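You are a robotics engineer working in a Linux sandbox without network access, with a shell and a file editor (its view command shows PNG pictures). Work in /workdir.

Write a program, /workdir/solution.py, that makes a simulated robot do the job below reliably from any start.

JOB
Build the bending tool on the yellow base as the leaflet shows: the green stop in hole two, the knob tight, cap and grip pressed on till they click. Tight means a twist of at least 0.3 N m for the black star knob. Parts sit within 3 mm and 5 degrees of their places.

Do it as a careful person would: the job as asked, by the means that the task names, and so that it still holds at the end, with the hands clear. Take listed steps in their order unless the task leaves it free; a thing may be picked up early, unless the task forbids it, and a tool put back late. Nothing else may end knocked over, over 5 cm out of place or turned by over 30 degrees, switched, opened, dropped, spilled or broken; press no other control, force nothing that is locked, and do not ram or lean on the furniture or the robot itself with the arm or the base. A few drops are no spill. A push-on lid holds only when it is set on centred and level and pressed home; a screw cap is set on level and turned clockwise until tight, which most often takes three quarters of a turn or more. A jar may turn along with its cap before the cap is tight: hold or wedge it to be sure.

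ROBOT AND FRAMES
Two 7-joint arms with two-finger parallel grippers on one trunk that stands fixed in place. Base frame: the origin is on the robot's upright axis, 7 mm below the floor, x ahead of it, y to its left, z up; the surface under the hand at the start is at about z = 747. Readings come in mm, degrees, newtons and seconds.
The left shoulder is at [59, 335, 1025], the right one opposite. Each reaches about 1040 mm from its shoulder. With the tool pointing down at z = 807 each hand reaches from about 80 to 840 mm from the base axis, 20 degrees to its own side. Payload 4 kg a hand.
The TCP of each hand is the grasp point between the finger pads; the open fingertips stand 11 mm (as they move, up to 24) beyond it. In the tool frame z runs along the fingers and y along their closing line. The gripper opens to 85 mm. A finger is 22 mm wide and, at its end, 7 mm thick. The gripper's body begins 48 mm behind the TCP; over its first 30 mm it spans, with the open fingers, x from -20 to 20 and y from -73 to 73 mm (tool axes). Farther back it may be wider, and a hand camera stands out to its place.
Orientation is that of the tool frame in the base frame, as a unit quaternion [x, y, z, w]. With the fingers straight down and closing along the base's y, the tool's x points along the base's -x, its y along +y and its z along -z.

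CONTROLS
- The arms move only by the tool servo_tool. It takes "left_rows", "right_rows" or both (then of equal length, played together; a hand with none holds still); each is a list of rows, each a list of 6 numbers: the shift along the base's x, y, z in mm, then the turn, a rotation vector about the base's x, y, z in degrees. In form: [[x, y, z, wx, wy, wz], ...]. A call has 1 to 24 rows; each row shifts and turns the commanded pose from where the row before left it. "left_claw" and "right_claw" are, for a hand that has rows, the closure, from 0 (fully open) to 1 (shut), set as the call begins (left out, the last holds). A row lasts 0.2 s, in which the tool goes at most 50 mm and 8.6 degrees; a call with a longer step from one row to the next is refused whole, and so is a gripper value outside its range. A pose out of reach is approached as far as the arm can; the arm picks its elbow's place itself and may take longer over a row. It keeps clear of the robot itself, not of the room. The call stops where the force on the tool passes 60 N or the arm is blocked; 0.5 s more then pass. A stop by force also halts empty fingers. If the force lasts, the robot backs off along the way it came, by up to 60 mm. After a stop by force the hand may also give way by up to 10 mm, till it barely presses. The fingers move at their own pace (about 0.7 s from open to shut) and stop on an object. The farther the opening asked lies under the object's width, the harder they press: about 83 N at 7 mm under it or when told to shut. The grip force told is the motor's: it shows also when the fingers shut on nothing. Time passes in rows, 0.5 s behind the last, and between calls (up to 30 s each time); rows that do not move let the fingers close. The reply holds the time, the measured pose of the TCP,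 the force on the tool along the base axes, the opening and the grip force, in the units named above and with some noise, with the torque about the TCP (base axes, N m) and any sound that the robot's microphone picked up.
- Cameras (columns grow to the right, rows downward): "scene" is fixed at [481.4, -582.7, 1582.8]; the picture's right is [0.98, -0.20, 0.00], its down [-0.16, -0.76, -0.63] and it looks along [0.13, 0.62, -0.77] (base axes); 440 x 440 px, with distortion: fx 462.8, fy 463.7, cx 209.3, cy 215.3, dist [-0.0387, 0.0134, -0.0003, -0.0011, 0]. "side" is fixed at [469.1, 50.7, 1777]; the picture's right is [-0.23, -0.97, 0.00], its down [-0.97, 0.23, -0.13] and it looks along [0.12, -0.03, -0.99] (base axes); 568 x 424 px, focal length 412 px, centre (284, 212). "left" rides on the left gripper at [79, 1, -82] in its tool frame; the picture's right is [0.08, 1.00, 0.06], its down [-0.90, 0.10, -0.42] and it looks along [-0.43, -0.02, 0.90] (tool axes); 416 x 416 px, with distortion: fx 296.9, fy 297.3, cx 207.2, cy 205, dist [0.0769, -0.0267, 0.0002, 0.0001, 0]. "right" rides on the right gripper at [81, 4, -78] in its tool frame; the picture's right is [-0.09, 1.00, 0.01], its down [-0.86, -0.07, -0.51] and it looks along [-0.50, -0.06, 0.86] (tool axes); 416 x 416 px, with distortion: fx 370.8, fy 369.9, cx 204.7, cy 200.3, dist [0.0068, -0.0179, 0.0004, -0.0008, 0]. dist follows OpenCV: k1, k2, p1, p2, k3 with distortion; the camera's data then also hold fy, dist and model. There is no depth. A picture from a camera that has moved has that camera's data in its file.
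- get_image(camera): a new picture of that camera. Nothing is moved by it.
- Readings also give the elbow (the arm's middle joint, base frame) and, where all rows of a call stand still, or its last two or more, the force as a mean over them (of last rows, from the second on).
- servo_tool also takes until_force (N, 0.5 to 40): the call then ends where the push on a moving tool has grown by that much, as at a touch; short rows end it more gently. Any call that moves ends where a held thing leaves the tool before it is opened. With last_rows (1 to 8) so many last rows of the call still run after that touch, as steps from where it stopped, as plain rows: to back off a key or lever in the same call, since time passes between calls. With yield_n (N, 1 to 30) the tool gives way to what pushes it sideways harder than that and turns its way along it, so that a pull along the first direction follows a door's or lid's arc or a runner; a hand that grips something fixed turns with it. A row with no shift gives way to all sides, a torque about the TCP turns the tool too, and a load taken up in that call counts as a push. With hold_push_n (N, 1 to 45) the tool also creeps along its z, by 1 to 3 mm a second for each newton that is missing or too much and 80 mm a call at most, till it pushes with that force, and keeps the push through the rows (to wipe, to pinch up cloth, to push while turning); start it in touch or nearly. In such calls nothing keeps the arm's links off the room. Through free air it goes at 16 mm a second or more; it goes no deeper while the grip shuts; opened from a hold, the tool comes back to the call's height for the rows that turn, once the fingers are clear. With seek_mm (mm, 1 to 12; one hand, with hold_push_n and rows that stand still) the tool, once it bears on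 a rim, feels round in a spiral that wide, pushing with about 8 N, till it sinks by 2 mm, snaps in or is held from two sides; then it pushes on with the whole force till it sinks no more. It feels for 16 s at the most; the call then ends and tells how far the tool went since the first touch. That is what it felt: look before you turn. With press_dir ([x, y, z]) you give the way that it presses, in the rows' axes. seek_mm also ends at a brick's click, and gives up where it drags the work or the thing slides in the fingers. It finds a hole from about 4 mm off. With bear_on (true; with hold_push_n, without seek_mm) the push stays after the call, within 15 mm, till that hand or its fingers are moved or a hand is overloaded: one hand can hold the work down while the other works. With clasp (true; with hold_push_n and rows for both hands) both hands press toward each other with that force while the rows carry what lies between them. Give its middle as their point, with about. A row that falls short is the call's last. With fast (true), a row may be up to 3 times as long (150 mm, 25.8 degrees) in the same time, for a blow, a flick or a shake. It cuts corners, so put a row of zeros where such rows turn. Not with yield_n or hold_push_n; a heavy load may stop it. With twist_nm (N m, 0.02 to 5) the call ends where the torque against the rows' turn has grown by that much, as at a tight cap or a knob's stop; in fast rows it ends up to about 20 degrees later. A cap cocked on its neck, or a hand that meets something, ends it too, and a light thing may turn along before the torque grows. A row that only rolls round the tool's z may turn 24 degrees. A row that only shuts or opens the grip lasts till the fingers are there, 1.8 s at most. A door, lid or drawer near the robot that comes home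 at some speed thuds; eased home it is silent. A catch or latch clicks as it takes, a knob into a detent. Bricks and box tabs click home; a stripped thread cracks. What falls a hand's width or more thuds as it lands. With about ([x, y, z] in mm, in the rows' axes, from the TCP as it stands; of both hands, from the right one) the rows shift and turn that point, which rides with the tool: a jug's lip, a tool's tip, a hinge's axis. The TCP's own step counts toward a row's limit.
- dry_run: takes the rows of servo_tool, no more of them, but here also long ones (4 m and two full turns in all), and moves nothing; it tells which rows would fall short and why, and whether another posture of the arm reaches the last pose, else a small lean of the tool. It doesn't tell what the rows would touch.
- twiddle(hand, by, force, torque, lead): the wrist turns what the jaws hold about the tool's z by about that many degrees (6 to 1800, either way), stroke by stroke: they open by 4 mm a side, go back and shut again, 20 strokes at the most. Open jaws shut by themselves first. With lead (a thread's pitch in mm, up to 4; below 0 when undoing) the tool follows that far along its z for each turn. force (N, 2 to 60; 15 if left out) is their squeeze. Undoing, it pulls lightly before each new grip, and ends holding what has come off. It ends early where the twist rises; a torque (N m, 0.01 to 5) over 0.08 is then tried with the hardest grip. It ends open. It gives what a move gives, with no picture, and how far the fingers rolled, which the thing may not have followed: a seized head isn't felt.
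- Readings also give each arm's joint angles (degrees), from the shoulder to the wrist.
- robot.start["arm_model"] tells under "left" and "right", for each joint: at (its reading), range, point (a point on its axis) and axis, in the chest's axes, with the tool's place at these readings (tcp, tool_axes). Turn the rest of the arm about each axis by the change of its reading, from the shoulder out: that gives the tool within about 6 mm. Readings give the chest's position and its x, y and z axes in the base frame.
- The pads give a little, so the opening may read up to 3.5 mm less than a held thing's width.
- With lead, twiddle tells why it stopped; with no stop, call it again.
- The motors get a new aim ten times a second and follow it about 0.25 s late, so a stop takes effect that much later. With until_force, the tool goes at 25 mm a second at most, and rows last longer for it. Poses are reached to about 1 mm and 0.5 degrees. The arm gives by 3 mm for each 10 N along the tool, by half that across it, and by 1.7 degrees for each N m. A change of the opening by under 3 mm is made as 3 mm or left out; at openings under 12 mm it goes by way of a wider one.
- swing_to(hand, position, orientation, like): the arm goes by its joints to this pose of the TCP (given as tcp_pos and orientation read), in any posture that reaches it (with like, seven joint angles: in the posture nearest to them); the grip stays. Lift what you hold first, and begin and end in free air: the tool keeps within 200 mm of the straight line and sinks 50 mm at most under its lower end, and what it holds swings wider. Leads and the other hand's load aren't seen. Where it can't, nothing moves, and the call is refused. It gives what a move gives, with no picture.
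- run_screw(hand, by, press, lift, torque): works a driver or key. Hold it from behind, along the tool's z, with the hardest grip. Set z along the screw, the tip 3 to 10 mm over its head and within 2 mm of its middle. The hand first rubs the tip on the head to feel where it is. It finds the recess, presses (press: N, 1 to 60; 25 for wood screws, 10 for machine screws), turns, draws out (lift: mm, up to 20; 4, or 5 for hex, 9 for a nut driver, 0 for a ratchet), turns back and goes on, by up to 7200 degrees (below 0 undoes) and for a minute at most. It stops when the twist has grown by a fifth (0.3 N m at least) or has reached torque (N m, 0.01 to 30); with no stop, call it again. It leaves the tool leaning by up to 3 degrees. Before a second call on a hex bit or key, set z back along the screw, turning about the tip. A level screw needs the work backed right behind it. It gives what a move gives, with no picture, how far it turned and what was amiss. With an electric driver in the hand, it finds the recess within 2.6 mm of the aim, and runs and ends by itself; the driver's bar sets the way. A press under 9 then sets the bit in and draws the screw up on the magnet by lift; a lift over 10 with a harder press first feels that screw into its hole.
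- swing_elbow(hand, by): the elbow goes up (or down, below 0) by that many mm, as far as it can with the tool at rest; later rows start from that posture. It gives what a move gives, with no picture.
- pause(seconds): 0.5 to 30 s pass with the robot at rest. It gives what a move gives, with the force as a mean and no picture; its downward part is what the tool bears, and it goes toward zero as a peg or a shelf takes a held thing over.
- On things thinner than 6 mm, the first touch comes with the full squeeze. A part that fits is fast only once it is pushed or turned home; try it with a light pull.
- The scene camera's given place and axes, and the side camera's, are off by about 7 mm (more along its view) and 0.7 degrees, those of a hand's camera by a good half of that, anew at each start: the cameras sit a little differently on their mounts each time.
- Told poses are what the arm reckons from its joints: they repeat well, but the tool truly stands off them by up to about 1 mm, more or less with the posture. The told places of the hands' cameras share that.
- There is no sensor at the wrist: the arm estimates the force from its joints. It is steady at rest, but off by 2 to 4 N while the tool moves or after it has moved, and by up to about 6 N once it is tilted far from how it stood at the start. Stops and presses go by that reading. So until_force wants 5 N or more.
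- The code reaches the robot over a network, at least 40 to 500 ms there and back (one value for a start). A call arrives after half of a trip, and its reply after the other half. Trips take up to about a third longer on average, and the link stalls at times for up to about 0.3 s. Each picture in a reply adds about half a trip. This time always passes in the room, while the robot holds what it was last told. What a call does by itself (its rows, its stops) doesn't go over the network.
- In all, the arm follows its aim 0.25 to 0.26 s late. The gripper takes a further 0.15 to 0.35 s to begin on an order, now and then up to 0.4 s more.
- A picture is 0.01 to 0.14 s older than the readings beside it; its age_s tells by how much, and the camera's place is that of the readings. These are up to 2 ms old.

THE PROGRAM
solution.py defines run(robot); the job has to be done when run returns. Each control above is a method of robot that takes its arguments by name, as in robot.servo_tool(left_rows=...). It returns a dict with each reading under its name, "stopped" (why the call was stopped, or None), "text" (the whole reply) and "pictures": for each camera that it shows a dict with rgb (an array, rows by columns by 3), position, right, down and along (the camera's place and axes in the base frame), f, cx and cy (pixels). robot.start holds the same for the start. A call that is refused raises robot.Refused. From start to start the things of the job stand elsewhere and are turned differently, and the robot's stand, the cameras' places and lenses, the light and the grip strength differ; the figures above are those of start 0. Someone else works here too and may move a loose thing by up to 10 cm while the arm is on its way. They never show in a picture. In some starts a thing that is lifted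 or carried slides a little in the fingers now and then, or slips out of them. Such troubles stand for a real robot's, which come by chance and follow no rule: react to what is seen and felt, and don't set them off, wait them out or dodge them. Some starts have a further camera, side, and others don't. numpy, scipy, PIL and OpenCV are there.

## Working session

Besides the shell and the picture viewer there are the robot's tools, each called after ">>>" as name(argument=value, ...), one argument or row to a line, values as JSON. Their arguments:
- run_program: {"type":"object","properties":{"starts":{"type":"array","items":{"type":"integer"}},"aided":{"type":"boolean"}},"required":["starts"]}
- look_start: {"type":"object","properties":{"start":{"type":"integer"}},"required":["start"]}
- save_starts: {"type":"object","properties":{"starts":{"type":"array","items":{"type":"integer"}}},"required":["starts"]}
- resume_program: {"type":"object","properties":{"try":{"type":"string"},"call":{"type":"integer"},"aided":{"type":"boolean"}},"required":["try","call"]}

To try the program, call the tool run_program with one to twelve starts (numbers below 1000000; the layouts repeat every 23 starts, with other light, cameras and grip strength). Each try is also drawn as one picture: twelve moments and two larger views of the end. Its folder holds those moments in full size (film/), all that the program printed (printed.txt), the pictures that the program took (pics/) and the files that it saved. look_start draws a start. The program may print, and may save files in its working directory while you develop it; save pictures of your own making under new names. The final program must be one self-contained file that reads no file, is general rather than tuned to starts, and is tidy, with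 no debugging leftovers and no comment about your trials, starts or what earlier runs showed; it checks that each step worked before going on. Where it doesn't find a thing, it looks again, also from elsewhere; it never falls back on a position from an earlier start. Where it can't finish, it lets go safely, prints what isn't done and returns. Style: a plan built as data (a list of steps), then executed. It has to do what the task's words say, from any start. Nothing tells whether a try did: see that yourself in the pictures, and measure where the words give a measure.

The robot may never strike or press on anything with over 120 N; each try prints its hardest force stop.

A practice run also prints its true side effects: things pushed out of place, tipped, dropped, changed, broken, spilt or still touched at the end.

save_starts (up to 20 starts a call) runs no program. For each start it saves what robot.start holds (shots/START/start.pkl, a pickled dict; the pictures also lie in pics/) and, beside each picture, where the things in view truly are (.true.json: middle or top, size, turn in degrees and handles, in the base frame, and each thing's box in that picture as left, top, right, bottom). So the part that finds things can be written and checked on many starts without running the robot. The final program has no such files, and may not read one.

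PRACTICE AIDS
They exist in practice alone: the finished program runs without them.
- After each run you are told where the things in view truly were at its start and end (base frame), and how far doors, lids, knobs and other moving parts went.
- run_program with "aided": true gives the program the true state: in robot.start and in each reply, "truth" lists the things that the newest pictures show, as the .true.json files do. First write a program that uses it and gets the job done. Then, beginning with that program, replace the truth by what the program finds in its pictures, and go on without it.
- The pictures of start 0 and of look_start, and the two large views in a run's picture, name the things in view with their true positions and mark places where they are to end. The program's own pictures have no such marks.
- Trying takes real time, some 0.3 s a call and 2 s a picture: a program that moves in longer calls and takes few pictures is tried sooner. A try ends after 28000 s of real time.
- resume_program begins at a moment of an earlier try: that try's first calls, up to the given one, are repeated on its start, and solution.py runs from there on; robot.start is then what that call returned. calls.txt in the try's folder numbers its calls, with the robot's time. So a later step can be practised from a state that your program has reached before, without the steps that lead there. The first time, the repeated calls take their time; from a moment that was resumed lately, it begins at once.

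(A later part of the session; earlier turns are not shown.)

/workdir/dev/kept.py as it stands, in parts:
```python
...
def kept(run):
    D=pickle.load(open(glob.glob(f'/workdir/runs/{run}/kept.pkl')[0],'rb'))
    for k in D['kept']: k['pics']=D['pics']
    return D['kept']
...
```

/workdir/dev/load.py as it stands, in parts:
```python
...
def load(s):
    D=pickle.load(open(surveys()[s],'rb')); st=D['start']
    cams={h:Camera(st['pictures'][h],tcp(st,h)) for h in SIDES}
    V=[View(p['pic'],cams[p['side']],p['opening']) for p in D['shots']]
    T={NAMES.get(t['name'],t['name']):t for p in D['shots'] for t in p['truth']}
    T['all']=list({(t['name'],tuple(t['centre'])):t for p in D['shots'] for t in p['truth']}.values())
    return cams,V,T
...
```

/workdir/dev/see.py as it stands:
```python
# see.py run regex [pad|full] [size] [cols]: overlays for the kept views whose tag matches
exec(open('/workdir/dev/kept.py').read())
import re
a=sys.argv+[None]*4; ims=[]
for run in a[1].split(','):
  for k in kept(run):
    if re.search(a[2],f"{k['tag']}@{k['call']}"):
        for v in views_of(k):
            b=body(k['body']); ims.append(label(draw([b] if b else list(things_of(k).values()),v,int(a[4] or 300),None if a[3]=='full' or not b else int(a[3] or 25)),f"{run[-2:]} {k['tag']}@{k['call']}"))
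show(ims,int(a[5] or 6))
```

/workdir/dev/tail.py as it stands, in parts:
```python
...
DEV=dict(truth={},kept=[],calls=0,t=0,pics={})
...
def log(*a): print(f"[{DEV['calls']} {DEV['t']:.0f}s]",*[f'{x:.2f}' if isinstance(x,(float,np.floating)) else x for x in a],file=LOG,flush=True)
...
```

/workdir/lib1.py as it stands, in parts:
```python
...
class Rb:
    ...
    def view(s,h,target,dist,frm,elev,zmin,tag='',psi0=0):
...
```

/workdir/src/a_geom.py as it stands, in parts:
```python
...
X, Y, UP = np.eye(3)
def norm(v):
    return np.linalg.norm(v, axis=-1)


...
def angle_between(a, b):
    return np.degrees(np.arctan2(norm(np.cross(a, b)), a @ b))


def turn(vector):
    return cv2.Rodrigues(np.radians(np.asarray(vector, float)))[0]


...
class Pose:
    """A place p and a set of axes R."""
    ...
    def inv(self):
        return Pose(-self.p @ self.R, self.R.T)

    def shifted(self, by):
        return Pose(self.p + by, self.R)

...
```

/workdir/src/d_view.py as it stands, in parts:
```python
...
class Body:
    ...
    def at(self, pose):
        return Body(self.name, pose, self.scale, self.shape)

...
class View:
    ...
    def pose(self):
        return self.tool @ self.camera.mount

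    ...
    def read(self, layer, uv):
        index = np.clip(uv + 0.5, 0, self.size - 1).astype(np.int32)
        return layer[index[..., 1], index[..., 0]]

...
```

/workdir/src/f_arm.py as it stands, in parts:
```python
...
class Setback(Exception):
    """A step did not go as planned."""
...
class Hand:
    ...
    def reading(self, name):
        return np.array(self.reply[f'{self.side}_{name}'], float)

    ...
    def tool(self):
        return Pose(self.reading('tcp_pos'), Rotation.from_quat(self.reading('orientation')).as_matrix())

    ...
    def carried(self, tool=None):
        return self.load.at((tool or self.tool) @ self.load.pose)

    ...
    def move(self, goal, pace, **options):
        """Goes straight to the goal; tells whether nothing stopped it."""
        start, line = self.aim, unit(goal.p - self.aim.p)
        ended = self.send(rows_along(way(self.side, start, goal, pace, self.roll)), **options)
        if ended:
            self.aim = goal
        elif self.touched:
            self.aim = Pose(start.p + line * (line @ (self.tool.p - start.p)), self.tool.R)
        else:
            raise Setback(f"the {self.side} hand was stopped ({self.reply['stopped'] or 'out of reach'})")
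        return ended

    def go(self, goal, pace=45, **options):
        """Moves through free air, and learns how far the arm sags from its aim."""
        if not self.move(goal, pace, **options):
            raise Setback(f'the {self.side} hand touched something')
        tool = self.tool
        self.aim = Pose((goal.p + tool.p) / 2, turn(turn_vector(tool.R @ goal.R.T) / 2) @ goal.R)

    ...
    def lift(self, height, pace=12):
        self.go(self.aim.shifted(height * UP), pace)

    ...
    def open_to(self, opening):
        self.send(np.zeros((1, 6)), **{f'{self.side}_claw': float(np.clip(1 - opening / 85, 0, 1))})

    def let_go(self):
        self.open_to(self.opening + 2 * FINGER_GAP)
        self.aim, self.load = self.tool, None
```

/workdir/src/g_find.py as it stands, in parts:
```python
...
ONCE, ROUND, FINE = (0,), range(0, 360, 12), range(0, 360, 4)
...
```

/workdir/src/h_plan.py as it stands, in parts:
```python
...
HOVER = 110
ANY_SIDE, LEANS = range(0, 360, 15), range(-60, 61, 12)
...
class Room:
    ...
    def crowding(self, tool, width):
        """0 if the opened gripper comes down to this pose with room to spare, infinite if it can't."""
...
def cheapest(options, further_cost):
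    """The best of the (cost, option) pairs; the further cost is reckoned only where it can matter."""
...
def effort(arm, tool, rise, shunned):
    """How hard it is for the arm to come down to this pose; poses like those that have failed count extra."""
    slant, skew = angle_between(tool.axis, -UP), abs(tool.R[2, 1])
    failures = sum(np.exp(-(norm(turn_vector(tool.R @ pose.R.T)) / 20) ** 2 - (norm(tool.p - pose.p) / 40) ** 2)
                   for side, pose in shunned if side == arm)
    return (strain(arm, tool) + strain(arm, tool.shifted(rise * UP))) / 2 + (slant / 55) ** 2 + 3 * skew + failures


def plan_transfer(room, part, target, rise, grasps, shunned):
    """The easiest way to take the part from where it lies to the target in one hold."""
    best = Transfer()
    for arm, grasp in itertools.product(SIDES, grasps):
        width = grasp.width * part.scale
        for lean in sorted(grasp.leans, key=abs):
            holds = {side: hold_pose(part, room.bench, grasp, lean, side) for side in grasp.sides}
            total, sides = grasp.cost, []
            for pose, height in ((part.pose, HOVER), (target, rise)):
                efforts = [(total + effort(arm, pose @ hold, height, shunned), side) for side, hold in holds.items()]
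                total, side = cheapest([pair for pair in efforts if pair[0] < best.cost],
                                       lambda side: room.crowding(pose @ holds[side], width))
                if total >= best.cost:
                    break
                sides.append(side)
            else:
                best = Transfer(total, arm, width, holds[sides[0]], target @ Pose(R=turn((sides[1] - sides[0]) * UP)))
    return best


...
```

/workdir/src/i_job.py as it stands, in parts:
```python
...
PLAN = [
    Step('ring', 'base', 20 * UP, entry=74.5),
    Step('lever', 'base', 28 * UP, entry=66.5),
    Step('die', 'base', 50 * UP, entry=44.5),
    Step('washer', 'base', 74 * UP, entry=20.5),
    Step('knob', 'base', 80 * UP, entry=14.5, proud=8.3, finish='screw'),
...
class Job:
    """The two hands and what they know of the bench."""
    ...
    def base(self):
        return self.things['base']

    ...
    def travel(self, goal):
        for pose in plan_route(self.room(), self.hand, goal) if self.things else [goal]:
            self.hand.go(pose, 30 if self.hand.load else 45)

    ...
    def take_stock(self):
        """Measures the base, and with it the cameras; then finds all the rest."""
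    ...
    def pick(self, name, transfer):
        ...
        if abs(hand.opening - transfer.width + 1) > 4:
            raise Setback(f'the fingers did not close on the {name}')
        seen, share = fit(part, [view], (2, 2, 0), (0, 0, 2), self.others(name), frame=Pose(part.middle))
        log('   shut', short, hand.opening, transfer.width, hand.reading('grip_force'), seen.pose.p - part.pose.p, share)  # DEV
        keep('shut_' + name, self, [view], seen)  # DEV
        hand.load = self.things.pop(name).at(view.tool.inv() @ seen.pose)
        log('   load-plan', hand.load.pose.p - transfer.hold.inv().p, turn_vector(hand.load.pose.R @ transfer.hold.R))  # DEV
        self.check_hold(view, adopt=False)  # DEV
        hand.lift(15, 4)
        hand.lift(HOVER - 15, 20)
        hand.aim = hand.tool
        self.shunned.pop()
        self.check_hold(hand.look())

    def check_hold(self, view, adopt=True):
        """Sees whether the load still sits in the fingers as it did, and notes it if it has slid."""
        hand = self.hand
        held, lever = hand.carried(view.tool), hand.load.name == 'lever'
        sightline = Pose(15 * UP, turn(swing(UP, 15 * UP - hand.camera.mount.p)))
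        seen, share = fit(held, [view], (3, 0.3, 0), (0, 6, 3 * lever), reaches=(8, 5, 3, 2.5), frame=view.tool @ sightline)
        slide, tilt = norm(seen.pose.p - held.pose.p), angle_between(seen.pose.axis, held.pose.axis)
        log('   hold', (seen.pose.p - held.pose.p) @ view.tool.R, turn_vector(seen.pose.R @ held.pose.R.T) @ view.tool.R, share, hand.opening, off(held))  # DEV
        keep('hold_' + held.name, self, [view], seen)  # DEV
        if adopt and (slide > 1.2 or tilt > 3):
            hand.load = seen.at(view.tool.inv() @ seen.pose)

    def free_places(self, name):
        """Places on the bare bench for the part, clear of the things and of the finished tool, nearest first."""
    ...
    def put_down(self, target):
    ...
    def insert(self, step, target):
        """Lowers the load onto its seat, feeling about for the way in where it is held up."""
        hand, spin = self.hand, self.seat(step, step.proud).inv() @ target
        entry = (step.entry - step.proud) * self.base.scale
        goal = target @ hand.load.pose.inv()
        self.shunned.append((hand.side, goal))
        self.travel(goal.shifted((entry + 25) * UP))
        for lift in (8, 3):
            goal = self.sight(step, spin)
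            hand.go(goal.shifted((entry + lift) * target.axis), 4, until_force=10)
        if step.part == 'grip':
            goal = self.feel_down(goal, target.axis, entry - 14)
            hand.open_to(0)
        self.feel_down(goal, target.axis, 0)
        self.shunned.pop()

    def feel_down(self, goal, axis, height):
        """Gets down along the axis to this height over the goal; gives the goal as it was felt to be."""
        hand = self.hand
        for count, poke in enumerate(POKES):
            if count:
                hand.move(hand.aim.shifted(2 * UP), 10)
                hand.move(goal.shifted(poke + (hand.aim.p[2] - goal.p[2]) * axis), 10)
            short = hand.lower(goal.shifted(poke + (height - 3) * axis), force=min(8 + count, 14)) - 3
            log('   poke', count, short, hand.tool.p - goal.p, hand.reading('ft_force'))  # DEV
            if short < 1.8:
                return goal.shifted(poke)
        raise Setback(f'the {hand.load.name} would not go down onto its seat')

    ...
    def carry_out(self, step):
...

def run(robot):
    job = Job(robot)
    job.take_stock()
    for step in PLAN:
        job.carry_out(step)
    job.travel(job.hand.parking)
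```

```bash
cd /workdir
python - <<'EOF'
p='src/f_arm.py'; s=open(p).read()
s=s.replace('''        else:
            raise Setback(f"the {self.side} hand was stopped''','''        elif 'was blocked;' in self.reply['text'] and pace > 4:
            return self.move(goal, pace / 3, **options)
        else:
            raise Setback(f"the {self.side} hand was stopped''')
s=s.replace('''"""Goes straight to the goal; tells whether nothing stopped it."""''','''"""Goes straight to the goal, more slowly if the arm can't keep up; tells whether it touched nothing."""''')
open(p,'w').write(s)
p='src/h_plan.py'; s=open(p).read()
s=s.replace('''            for pose, height in ((part.pose, HOVER), (target, rise)):''','''            for pose, height in ((part.pose, HOVER + 50 * (part.name == 'lever')), (target, rise)):''')
open(p,'w').write(s)
p='src/i_job.py'; s=open(p).read()
s=s.replace("self.hand.go(pose, 30 if self.hand.load else 45)","self.hand.go(pose, 20 if self.hand.load else 45)")
s=s.replace('''        hand.lift(15, 4)
        hand.lift(HOVER - 15, 20)
''','''        hand.lift(HOVER, 4.6)
''')
s=s.replace('''        slide, tilt = norm(seen.pose.p - held.pose.p), angle_between(seen.pose.axis, held.pose.axis)
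        log('   hold', (seen.pose.p - held.pose.p) @ view.tool.R,''','''        ray, moved = (view.tool @ sightline).axis, (seen.pose @ held.pose.inv() @ view.tool)(sightline.p) - view.tool(sightline.p)
        sideways = ray * [1, 1, 0.05]
        seen = seen.at(seen.pose.shifted(-ray * (moved @ sideways) / (ray @ sideways)))
        slide, tilt = norm(moved), angle_between(seen.pose.axis, held.pose.axis)
        log('   hold', slide, seen.middle - held.middle,''').replace("(slide > 1.2 or tilt > 3)","(slide > 0.7 or tilt > 3)")
s=s.replace('''            hand.go(goal.shifted((entry + lift) * target.axis), 4, until_force=10)
        if step.part == 'grip':
            goal = self.feel_down(goal, target.axis, entry - 14)
            hand.open_to(0)
        self.feel_down(goal, target.axis, 0)
''','''            hand.move(goal.shifted((entry + lift) * target.axis), 3, until_force=8)
        if step.part == 'grip':
            goal = self.feel_down(goal, target.axis, entry - 14, 7)
            hand.open_to(0)
        self.feel_down(goal, target.axis, 0, min(8, 0.6 * entry))
''').replace("for lift in (8, 3):","for lift in (10, 4):")
s=s.replace("def feel_down(self, goal, axis, height):","def feel_down(self, goal, axis, height, slack):").replace("if short < 1.8:","if short < slack:")
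s=s[:s.index("def run(robot):")].rstrip()+'''

    def recover(self):
        """After a setback: gets the hand clear and empty."""
        hand = self.hand
        if hand.load and not self.holding():
            self.things[hand.load.name], hand.load = hand.carried(), None
        if not hand.load:
            hand.let_go()
        rise = self.base.pose.p[2] + 160 - hand.tool.p[2]
        if rise > 0:
            hand.move(hand.aim.shifted(rise * UP), 5, until_force=20)
        if hand.load:
            room, hold = self.room(), hand.load.pose.inv()
            targets = [place.pose @ Pose(R=turn(spin * UP)) for place in itertools.islice(self.free_places(hand.load.name), 30)
                       for spin in (ONCE if hand.load.name == 'lever' else ANY_SIDE)]
            _, target = cheapest([(effort(hand.side, target @ hold, HOVER, self.shunned), target) for target in targets],
                                 lambda target: room.crowding(target @ hold, hand.opening))
            self.put_down(target)

    def holding(self):
        hand = self.hand
        return hand.reading('grip_force') > 2 and hand.opening > 5


def run(robot):
    job = Job(robot)
    job.take_stock()
    for step in PLAN:
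        for _ in range(4):
            try:
                job.carry_out(step)
                break
            except Setback as setback:
                print(f'{step.part}: {setback}')
                log('SETBACK', setback)  # DEV
                job.recover()
        else:
            break
    job.travel(job.hand.parking)
    print('done:', len(job.done))
'''
open(p,'w').write(s)
EOF
./build.sh dev/tail.py; export OMP_NUM_THREADS=1; (python dev/t4.py 5 6 7 4 > /tmp/a.txt 2>&1) & python dev/t4.py 11 13 > /tmp/b.txt 2>&1; wait; cat /tmp/a.txt /tmp/b.txt | grep lever | cut -c1-190
```

```text
[0 0s] aside lever inf right cost 3.24 pick yaw 9 slant 25 [687.  24.  47. -18.] place [392. -23. 741.] yaw 178 slant 24 [697.   1.  90. 128.]
5 ring r 1.2/36 | lever l 0.8/10 | die r 0.2/12 | washer r 0.2/12 | knob r 0.4/12 | (stroke l 31 0) | pin r 0.2/12 | roller l 0.3/12 | cap r 0.3/12 | grip l 1.6/48 | stop l 0.1/0 10s
[0 0s] aside lever inf right cost 2.24 pick yaw 4 slant 25 [642.  36.  40. -39.] place [ 447. -139.  741.] yaw 58 slant 24 [491.  17.  29.  75.]
6 ring l 1.3/36 | lever r 0.5/10 | die l 0.1/0 | washer l 0.1/0 | knob r 0.1/12 | (stroke l 21 0) | pin l 0.2/0 | roller r 0.2/0 | cap l 0.4/12 | grip l 1.7/48 | stop l 0.3/12 9s
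[0 0s] aside lever inf right cost 2.16 pick yaw -3 slant 25 [633.  34.  39. -35.] place [537. 315. 745.] yaw -32 slant 24 [ 596.   48.   59. -124.]
7 ring l 1.2/36 | lever r 0.2/10 | die r 0.2/0 | washer l 0.3/12 | knob r 0.2/12 | (stroke r 21 0) | pin r 0.1/0 | roller r 0.1/0 | cap r 0.2/0 | grip r 2.1/60 | stop l 0.2/12 10s
[0 0s] aside lever inf left cost 2.96 pick yaw -170 slant 25 [ 685.   36.   52. -130.] place [468. -12. 741.] yaw 28 slant 24 [441.   8.  43.  40.]
4 ring l 1.3/36 | lever l 0.6/10 | die l 0.1/0 | washer l 0.1/0 | knob l 0.0/0 | (stroke l 21 0) | pin l 0.1/0 | roller l 0.1/0 | cap r 0.5/12 | grip r 1.7/48 | stop l 0.6/12 36s
[0 0s] aside lever inf right cost 1.94 pick yaw -3 slant 14 [681.  25.  59. -37.] place [374. 149. 732.] yaw 29 slant 13 [456.  32.  23. -36.]
11 ring l 1.3/36 | lever r 0.1/0 | die r 0.1/0 | washer l 0.2/0 | knob r 0.1/0 | (stroke l 31 0) | pin r 0.2/12 | roller r 0.1/0 | cap r 0.1/0 | grip l 1.6/48 | stop l 0.1/0 31s
13 ring l 1.2/36 | lever r 1.7/30 | die r 0.2/0 | washer l 0.2/12 | knob l 0.5/24 | (stroke r 31 0) | pin l 0.5/12 | roller r 0.1/0 | cap r 0.6/12 | grip l 1.8/48 | stop l 0.2/0 21s
```

>>> run_program(
  starts=[1,2,5,9],
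  aided=true,
)

```text
start 1: the program ran to its end; ended at 1214 s after 634 calls; force stops 0; side effects: bn knob is still touched; picture: runs/023_start1/film.png
truly, at the start (base frame, mm): bar stop middle [462.0, 138.0, 770.0], turned -176.0 degrees; thrust ring middle [706.0, 329.0, 748.0], turned -73.0 degrees; bending lever middle [676.0, -126.0, 761.0], turned -160.0 degrees; forming die middle [597.0, 422.0, 748.0], turned 53.0 degrees; thick washer middle [540.0, 277.0, 747.0], turned 122.0 degrees; roller pin middle [729.0, 214.0, 759.0], turned 115.0 degrees; steel roller middle [515.0, 57.0, 746.0], turned -178.0 degrees; black star knob middle [490.0, -104.0, 748.0], turned -87.0 degrees; pin cap middle [749.0, -267.0, 743.0], turned 88.0 degrees; lever grip middle [556.0, -54.0, 749.0], turned 104.0 degrees; plain baluster middle [691.0, -368.0, 827.0], turned -96.0 degrees; twisted baluster middle [749.0, -373.0, 827.0], turned -96.0 degrees; plain baluster middle [807.0, -379.0, 827.0], turned -96.0 degrees; pin holder middle [623.0, 303.0, 744.0], turned -73.0 degrees; bar stand middle [749.0, -373.0, 751.0], turned -96.0 degrees
truly, at the end (base frame, mm): bar stop middle [462.0, 138.0, 770.0], turned -176.0 degrees; thrust ring middle [650.0, 54.0, 760.0], turned -70.0 degrees; bending lever middle [606.0, 123.0, 793.0], turned 123.0 degrees; forming die middle [651.0, 54.0, 798.0], turned 23.0 degrees; thick washer middle [650.0, 55.0, 813.0], turned 74.0 degrees; roller pin middle [729.0, 214.0, 759.0], turned 115.0 degrees; steel roller middle [515.0, 57.0, 746.0], turned -178.0 degrees; black star knob middle [651.0, 54.0, 832.0], turned 42.0 degrees; pin cap middle [749.0, -267.0, 743.0], turned 88.0 degrees;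 lever grip middle [556.0, -54.0, 749.0], turned 104.0 degrees; lever rest middle [745.0, 10.0, 745.0], turned -129.0 degrees; pin holder middle [623.0, 303.0, 744.0], turned -73.0 degrees; bending tool leaflet middle [946.0, 59.0, 869.0], turned -76.0 degrees; plain baluster middle [691.0, -368.0, 827.0], turned -96.0 degrees; twisted baluster middle [749.0, -373.0, 827.0], turned -96.0 degrees
ring: the left hand was stopped (stopped in row 5 (left hand): the held thing left the tool; the commanded pose is now the measured one)
ring: the ring would not go down onto its seat
knob: the fingers did not close on the knob
knob: the left hand was stopped (stopped in row 24 (left hand): the arm was blocked; the commanded pose is now the measured one)
h'})")
<run_path>.Setback: the left hand was stopped (stopped in row 24 (left hand): the arm was blocked; the commanded pose is now the measured one)

start 2: the program ran to its end; ended at 855 s after 479 calls; force stops 0; side effects: the hand isn't clear of bn knob; picture: runs/023_start2/film.png
truly, at the start (base frame, mm): bar stop middle [451.0, 63.0, 772.0], turned -120.0 degrees; thrust ring middle [669.0, 378.0, 751.0], turned -42.0 degrees; bending lever middle [660.0, -169.0, 764.0], turned -172.0 degrees; forming die middle [519.0, -124.0, 751.0], turned -4.0 degrees; thick washer middle [542.0, 276.0, 750.0], turned -45.0 degrees; roller pin middle [619.0, 171.0, 762.0], turned -24.0 degrees; steel roller middle [452.0, 273.0, 749.0], turned -133.0 degrees; black star knob middle [764.0, 326.0, 751.0], turned -56.0 degrees; pin cap middle [682.0, -227.0, 747.0], turned -83.0 degrees; lever grip middle [574.0, -52.0, 752.0], turned 83.0 degrees; plain baluster middle [622.0, -316.0, 831.0], turned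 -94.0 degrees; twisted baluster middle [680.0, -321.0, 831.0], turned -94.0 degrees; pin holder middle [605.0, 327.0, 748.0], turned -51.0 degrees; plain baluster middle [738.0, -325.0, 831.0], turned -94.0 degrees; bar stand middle [680.0, -321.0, 755.0], turned -94.0 degrees; lever rest middle [695.0, 57.0, 749.0], turned -91.0 degrees
truly, at the end (base frame, mm): bar stop middle [451.0, 63.0, 772.0], turned -120.0 degrees; thrust ring middle [595.0, 71.0, 762.0], turned 92.0 degrees; bending lever middle [603.0, -6.0, 793.0], turned -84.0 degrees; forming die middle [595.0, 71.0, 798.0], turned 90.0 degrees; thick washer middle [594.0, 71.0, 812.0], turned -81.0 degrees; roller pin middle [619.0, 171.0, 762.0], turned -24.0 degrees; steel roller middle [452.0, 273.0, 749.0], turned -133.0 degrees; black star knob middle [795.0, -30.0, 755.0], turned 108.0 degrees; pin cap middle [682.0, -227.0, 747.0], turned -83.0 degrees; lever grip middle [464.0, -138.0, 752.0], turned -144.0 degrees; lever rest middle [695.0, 57.0, 749.0], turned -91.0 degrees; bending tool leaflet middle [889.0, 77.0, 873.0], turned -84.0 degrees; plain baluster middle [738.0, -325.0, 831.0], turned -94.0 degrees; twisted baluster middle [680.0, -321.0, 831.0], turned -94.0 degrees; bar stand middle [680.0, -321.0, 755.0], turned -94.0 degrees; plain baluster middle [622.0, -316.0, 831.0], turned -94.0 degrees
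lever: the left hand was stopped (stopped in row 7 (left hand): the held thing left the tool; the commanded pose is now the measured one)
knob: the knob is no longer where it was
knob: the left hand was stopped (stopped in row 23 (left hand): the held thing left the tool; the commanded pose is now the measured one)
knob: the fingers did not close on the knob
etback(f"the {self.side} hand was stopped ({self.reply['stopped'] or 'out of reach'})")
<run_path>.Setback: the right hand was stopped (out of reach)

start 5: the program ran to its end; ended at 1233 s after 601 calls; force stops 0; side effects: bn knob is still touched; picture: runs/023_start5/film.png
truly, at the start (base frame, mm): bar stop middle [696.0, 325.0, 775.0], turned 94.0 degrees; thrust ring middle [625.0, 279.0, 752.0], turned -127.0 degrees; bending lever middle [831.0, -26.0, 776.0], turned -81.0 degrees; forming die middle [646.0, -104.0, 752.0], turned 116.0 degrees; thick washer middle [445.0, 248.0, 751.0], turned 110.0 degrees; roller pin middle [492.0, 19.0, 764.0], turned -28.0 degrees; steel roller middle [720.0, 173.0, 750.0], turned -117.0 degrees; black star knob middle [736.0, -91.0, 752.0], turned -80.0 degrees; pin cap middle [688.0, -212.0, 747.0], turned -148.0 degrees; lever grip middle [465.0, -149.0, 753.0], turned 63.0 degrees; pin holder middle [535.0, 264.0, 748.0], turned -80.0 degrees; plain baluster middle [719.0, -365.0, 830.0], turned -101.0 degrees
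truly, at the end (base frame, mm): bar stop middle [696.0, 325.0, 775.0], turned 94.0 degrees; thrust ring middle [647.0, 33.0, 764.0], turned -71.0 degrees; bending lever middle [658.0, -53.0, 799.0], turned -83.0 degrees; forming die middle [647.0, 33.0, 804.0], turned -158.0 degrees; thick washer middle [647.0, 34.0, 820.0], turned 125.0 degrees; roller pin middle [492.0, 19.0, 764.0], turned -28.0 degrees; steel roller middle [720.0, 173.0, 750.0], turned -117.0 degrees; black star knob middle [647.0, 33.0, 841.0], turned -105.0 degrees; pin cap middle [688.0, -212.0, 747.0], turned -148.0 degrees; lever grip middle [465.0, -149.0, 753.0], turned 63.0 degrees; lever rest middle [805.0, 19.0, 749.0], turned -74.0 degrees; pin holder middle [535.0, 263.0, 748.0], turned -80.0 degrees; bending tool leaflet middle [967.0, -2.0, 872.0], turned -84.0 degrees; plain baluster middle [719.0, -365.0, 830.0], turned -101.0 degrees; twisted baluster middle [775.0, -377.0, 830.0], turned -101.0 degrees; bar stand middle [775.0, -377.0, 754.0], turned -101.0 degrees
knob: the fingers did not close on the knob
knob: the left hand was stopped (stopped in row 24 (left hand): the arm was blocked; the commanded pose is now the measured one)
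h'})")
<run_path>.Setback: the left hand was stopped (stopped in row 24 (left hand): the arm was blocked; the commanded pose is now the measured one)

start 9: the program ran to its end; ended at 814 s after 446 calls; force stops 0; side effects: bn knob is still touched; picture: runs/023_start9/film.png
truly, at the start (base frame, mm): bar stop middle [569.0, 536.0, 779.0], turned -60.0 degrees; thrust ring middle [671.0, 456.0, 757.0], turned -82.0 degrees; bending lever middle [576.0, 35.0, 770.0], turned -64.0 degrees; forming die middle [554.0, 322.0, 757.0], turned -55.0 degrees; thick washer middle [497.0, 450.0, 756.0], turned 80.0 degrees; roller pin middle [481.0, 311.0, 768.0], turned -178.0 degrees; steel roller middle [550.0, -113.0, 755.0], turned 179.0 degrees; black star knob middle [437.0, 216.0, 757.0], turned -138.0 degrees; pin cap middle [383.0, 6.0, 752.0], turned 81.0 degrees; lever grip middle [455.0, -107.0, 758.0], turned 48.0 degrees; plain baluster middle [599.0, -227.0, 836.0], turned -111.0 degrees; twisted baluster middle [653.0, -248.0, 836.0], turned -111.0 degrees; pin holder middle [584.0, 453.0, 754.0], turned -88.0 degrees; bar stand middle [653.0, -248.0, 760.0], turned -111.0 degrees
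truly, at the end (base frame, mm): bar stop middle [569.0, 536.0, 779.0], turned -60.0 degrees; thrust ring middle [612.0, 187.0, 769.0], turned 58.0 degrees; bending lever middle [618.0, 104.0, 802.0], turned -86.0 degrees; forming die middle [612.0, 187.0, 807.0], turned 80.0 degrees; thick washer middle [612.0, 187.0, 822.0], turned -155.0 degrees; roller pin middle [481.0, 311.0, 768.0], turned -178.0 degrees; steel roller middle [550.0, -113.0, 755.0], turned 179.0 degrees; black star knob middle [613.0, 187.0, 841.0], turned -80.0 degrees; pin cap middle [383.0, 6.0, 752.0], turned 81.0 degrees; lever grip middle [455.0, -107.0, 758.0], turned 48.0 degrees; lever rest middle [731.0, 143.0, 754.0], turned -101.0 degrees; bending tool leaflet middle [909.0, 229.0, 878.0], turned -82.0 degrees; pin holder middle [584.0, 453.0, 754.0], turned -88.0 degrees; head rail middle [579.0, -515.0, 763.0], turned -57.0 degrees; rail rest middle [579.0, -515.0, 752.0], turned -57.0 degrees; plain baluster middle [599.0, -227.0, 836.0], turned -111.0 degrees
knob: the fingers did not close on the knob
knob: the left hand was stopped (stopped in row 24 (left hand): the arm was blocked; the commanded pose is now the measured one)
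h'})")
<run_path>.Setback: the left hand was stopped (stopped in row 24 (left hand): the arm was blocked; the commanded pose is now the measured one)
```

```bash
cd /workdir && grep -v -e track -e load-plan runs/023_start1/log.txt | sed -n '3,24p' | cut -c1-170; echo; grep -A22 'stroke' runs/023_start9/log.txt | cut -c1-170; grep -A7 'stroke' runs/023_start1/log.txt | cut -c1-170; echo; grep -v -e track -e load-plan runs/023_start2/log.txt | grep -B4 -A4 -e 'left the tool' -e reach | cut -c1-220
```

```text
[96 192s] fit ring left cost 1.29 pick yaw -122 slant 36 [571.  67.  55. -60.] place [651.  54. 756.] yaw 87 slant 36 [610.  27.  51.  78.]
[108 211s]    shut 0.05 34.80 35.67 97.5 [-0.17  1.62  0.  ] 0.49
[108 211s]    hold 0.14 [0.01 0.11 0.12] [ 0.   -0.66 -0.  ] 0.54 34.80 err [ 0.3  2.7 -0.5] tilt 0
[109 213s] !! stopped stopped in row 5 (left hand): the held thing left the tool; the commanded pose is now the measured one
[109 213s] SETBACK the left hand was stopped (stopped in row 5 (left hand): the held thing left the tool; the commanded pose is now the measured one)
[118 231s] locate ring [708.96 330.06 763.4 ] [ 2.27 -1.13 -2.91] 0.26 [0.32] err [ 3.   1.1 19.4] tilt 0
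[140 273s] locate ring [705.88 328.92 743.31] [-0.11  0.01 -0.18] 0.76 [0.82] err [-0.1 -0.1 -0.7] tilt 0
[140 273s] fit ring left cost 1.55 pick yaw 36 slant 36 [508.  86.  40. 119.] place [651.  54. 756.] yaw -78 slant 36 [562.  34.  35. -97.]
[152 293s]    shut -0.46 35.20 35.67 92.0 [ 1.21 -0.87  0.  ] 0.55
[152 293s]    hold 0.38 [-0.18  0.02  0.2 ] [-0.    1.46  0.01] 0.63 35.20 err [-0.1 -0.2 -0.7] tilt 0
[155 301s]    hold 0.68 [ 0.08 -0.07 -0.28] [ 0.01 -4.39 -0.02] 0.65 34.50 err [ 0.3 -0.4 -0.3] tilt 0
[158 307s]    hold 0.42 [-0.05  0.93  0.69] [ 0.01 -8.54 -0.04] 0.62 34.50 err [-0.2 -0.6  0.3] tilt 1
[158 307s]    sight [-0.41  0.44  0.17] 0.76 0.64
[161 311s]    hold 0.18 [-0.11 -0.32 -0.19] [-0.    2.19  0.01] 0.59 34.50 err [0.  1.1 1.2] tilt 9
[161 311s]    sight [-0.45  0.62  0.16] 0.80 0.48
[163 318s]    poke 0 48.23 [ 0.11  1.05 48.23] [ 0.2 -2.2 -0.3]
[166 321s]    poke 1 48.13 [-0.09  1.15 48.13] [-2.6  0.5 -0.3]
[169 325s]    poke 2 48.33 [-0.19  1.35 48.33] [-2.5 -0.2 -0.7]
[172 329s]    poke 3 48.53 [-0.19  1.25 48.53] [-0.7 -1.9 -2.8]
[175 333s]    poke 4 48.03 [-0.29  1.15 48.03] [ 0.5  1.5 -2.8]
[178 338s]    poke 5 48.33 [ 0.21  1.15 48.33] [-0.9  3.3 -3.1]
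[181 342s]    poke 6 48.53 [ 0.11  1.45 48.53] [-0.9  0.9 -2.1]

[292 518s]    stroke left 21 35.05 0.17
[316 554s]    twist 20 -0.11 [-0.04 -0.77 -0.38] 36.70 [-0.7  0.2  4.4]
[327 574s]    twist 20 -0.12 [ 0.46 -0.47 -2.78] 37.20 [-1.9  0.   3.9]
[338 595s]    twist 20 -0.00 [ 0.36 -0.47 -4.78] 37.20 [-2.1 -0.6  7.4]
[349 616s]    twist 20 -0.01 [-0.14 -0.47 -8.78] 36.70 [ 0.5 -2.   4.1]
[360 637s]    twist 20 -0.01 [  0.06  -1.47 -12.28] 37.20 [-1.2 -1.6  7.2]
[371 658s]    twist 20 -0.04 [  0.16  -1.87 -15.68] 37.20 [ 2.2 -3.4  4.4]
[382 679s]    twist 20 -0.03 [  0.06  -0.47 -18.08] 36.50 [-1.8 -7.8  7.5]
[393 700s]    twist 20 0.01 [  0.26  -2.07 -21.38] 40.30 [  1.1 -10.3   7.2]
[404 721s]    twist 20 -0.00 [  0.36  -3.87 -23.88] 40.30 [  2.5 -14.1   6.5]
[415 743s]    twist 20 0.08 [  0.36  -4.47 -24.98] 36.50 [  5.8 -18.    3.6]
[418 751s] SETBACK the fingers did not close on the knob
[427 766s] locate knob [612.92 186.94 827.93] [ 0.47  0.26 -4.94] 0.72 [0.71] err [-0.  -0.1 -1.1] tilt 0
[427 766s] fit knob left cost 0.02 pick yaw -20 slant 0 [593.  16.  63.   7.] place [613. 186. 832.] yaw -85 slant 0 [593.  16.  63. -58.]
[432 775s]    track 45 [ 0.09 -0.17  0.  ] -0.30 0.70
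[435 778s]    track 15 [-0.32 -0.04  0.  ] 0.07 0.65
[439 784s]    shut -0.14 37.20 36.75 95.6 [-0.13 -0.04  0.  ] 0.55
[439 784s]    load-plan [-0.8   0.03 -0.3 ] [ 0.03 -0.32 -0.1 ]
[439 784s]    hold 0.25 [ 0.14 -0.07  0.35] [ 0.03  1.61 -0.1 ] 0.49 37.20 err [-0.4 -0.3 -1.1] tilt 0
[440 789s] !! stopped stopped in row 21 (left hand): the arm was blocked; the commanded pose is now the measured one
[442 800s] !! stopped stopped in row 24 (left hand): the arm was blocked; the commanded pose is now the measured one
[442 800s] SETBACK the left hand was stopped (stopped in row 24 (left hand): the arm was blocked; the commanded pose is now the measured one)
[444 804s] !! stopped stopped in row 7 (left hand): the arm was blocked; the commanded pose is now the measured one
[474 871s]    stroke left 31 41.57 0.30
[499 910s]    twist 30 -0.04 [ 0.08  0.59 -0.38] 37.20 [-4.8  4.4  5.6]
[512 938s]    twist 30 -0.11 [ 0.58  0.69 -5.08] 37.20 [-4.5  4.6  3.5]
[525 966s]    twist 30 -0.13 [ 1.18  1.29 -9.78] 37.20 [-0.1  4.3  4.6]
[538 994s]    twist 30 -0.11 [  2.58   2.39 -13.18] 37.20 [2.8 8.3 2. ]
[551 1022s]    twist 30 -0.16 [  5.08   4.89 -17.78] 36.50 [10.2  5.  -0.7]
[564 1055s]    twist 30 -0.18 [  9.28  11.39 -21.88] 35.20 [18.9 20.   4.3]
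[577 1083s]    twist 30 -0.15 [  0.78   0.69 -22.18] 36.50 [-0.2  2.1  4. ]

[155 293s] aside grip inf left cost 2.00 pick yaw -97 slant 0 [646.  17.  62. -51.] place [435. -97. 752.] yaw -60 slant 0 [541.  21.  47.   4.]
[167 341s]    shut -0.42 22.80 24.09 8.6 [-1.09  0.46 -0.  ] 0.56
[167 341s]    hold 0.20 [ 0.03 -0.01  0.27] [-0.01 -1.08  0.04] 0.69 22.80 err [0.5 1.  0.2] tilt 90
[170 348s]    hold 0.23 [-0.01  0.    0.33] [-0.01 -0.7   0.03] 0.66 22.80 err [0.5 0.7 0.4] tilt 90
[172 352s] !! stopped stopped in row 7 (left hand): the held thing left the tool; the commanded pose is now the measured one
[172 352s] SETBACK the left hand was stopped (stopped in row 7 (left hand): the held thing left the tool; the commanded pose is now the measured one)
[182 371s] locate die [ 518.92 -123.32  740.71] [0.02 0.17 0.46] 0.69 [0.73] err [-0.1  0.7  0.8] tilt 0
[190 389s] locate pin [619.58 170.84 740.77] [-0.11 -0.31  0.52] 0.60 [0.43] err [ 0.6 -0.2  0.5] tilt 0
[202 414s] locate lever [ 738.06 -158.44  741.3 ] [-0.16 -0.58 -0.8 ] 0.75 [0.76] err [-0.2  0.  -0.4] tilt 5
[202 414s] fit lever right cost 0.19 pick yaw 8 slant 5 [612.  22.  53. -22.] place [595.  71. 766.] yaw 96 slant 0 [646.  17.  65.  55.]
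--
[362 673s] fit knob left cost 1.26 pick yaw 130 slant 36 [686.  22.  50. 104.] place [595.  71. 822.] yaw -144 slant 36 [542.  62.  61. -60.]
[374 694s]    shut 0.28 34.50 34.28 47.2 [ 0.5  -0.57  0.  ] 0.62
[374 694s]    hold 0.02 [ 0.11 -0.13 -0.01] [-0.01 -0.93  0.03] 0.66 34.50 err [ 0.9 -0.8  0.4] tilt 0
[377 701s]    hold 0.41 [-0.66  0.6  -0.21] [ 0.07  4.88 -0.18] 0.53 34.50 err [ 0.5 -0.2  0.3] tilt 0
[379 708s] !! stopped stopped in row 23 (left hand): the held thing left the tool; the commanded pose is now the measured one
[379 708s] !! heard thud
[379 708s] SETBACK the left hand was stopped (stopped in row 23 (left hand): the held thing left the tool; the commanded pose is now the measured one)
[387 719s] locate knob [657.58 174.94 893.39] [-1.02  0.34 -0.28] 0.15 [0.] err [-141.3  197.4  143.3] tilt 59
[465 831s] locate knob [798.4  -21.38 747.88] [ 1.19  3.5  -1.46] 0.42 [0.37] err [-0.   0.3 -0.9] tilt 59
[465 831s] fit knob right cost 0.94 pick yaw 156 slant 32 [688.  51.  58.  99.] place [595.  71. 822.] yaw 96 slant 24 [624.   9.  54.  72.]
[477 850s] SETBACK the fingers did not close on the knob
[479 855s] !! reach ['left_joint angles: [-157.7, -10.6, -108.8, 99.0, -10.4, 77.6, 21.0]', 'right_joint angles: [-145.2, -85.6, -121.0, 1.1, -28.0, 86.6, 102.0]', 'right hand out of reach, approached as far as the arm c
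[479 855s] Traceback (most recent call last):
  File "solution.py", line 1465, in run
    job.carry_out(step)
    ~~~~~~~~~~~~~^^^^^^
--
  File "solution.py", line 1445, in recover
    hand.move(hand.aim.shifted(rise * UP), 5, until_force=20)
    ~~~~~~~~~^^^^^^^^^^^^^^^^^^^^^^^^^^^^^^^^^^^^^^^^^^^^^^^^
  File "solution.py", line 623, in move
    raise Setback(f"the {self.side} hand was stopped ({self.reply['stopped'] or 'out of reach'})")
<run_path>.Setback: the right hand was stopped (out of reach)

[479 855s] cpu 85.25
```

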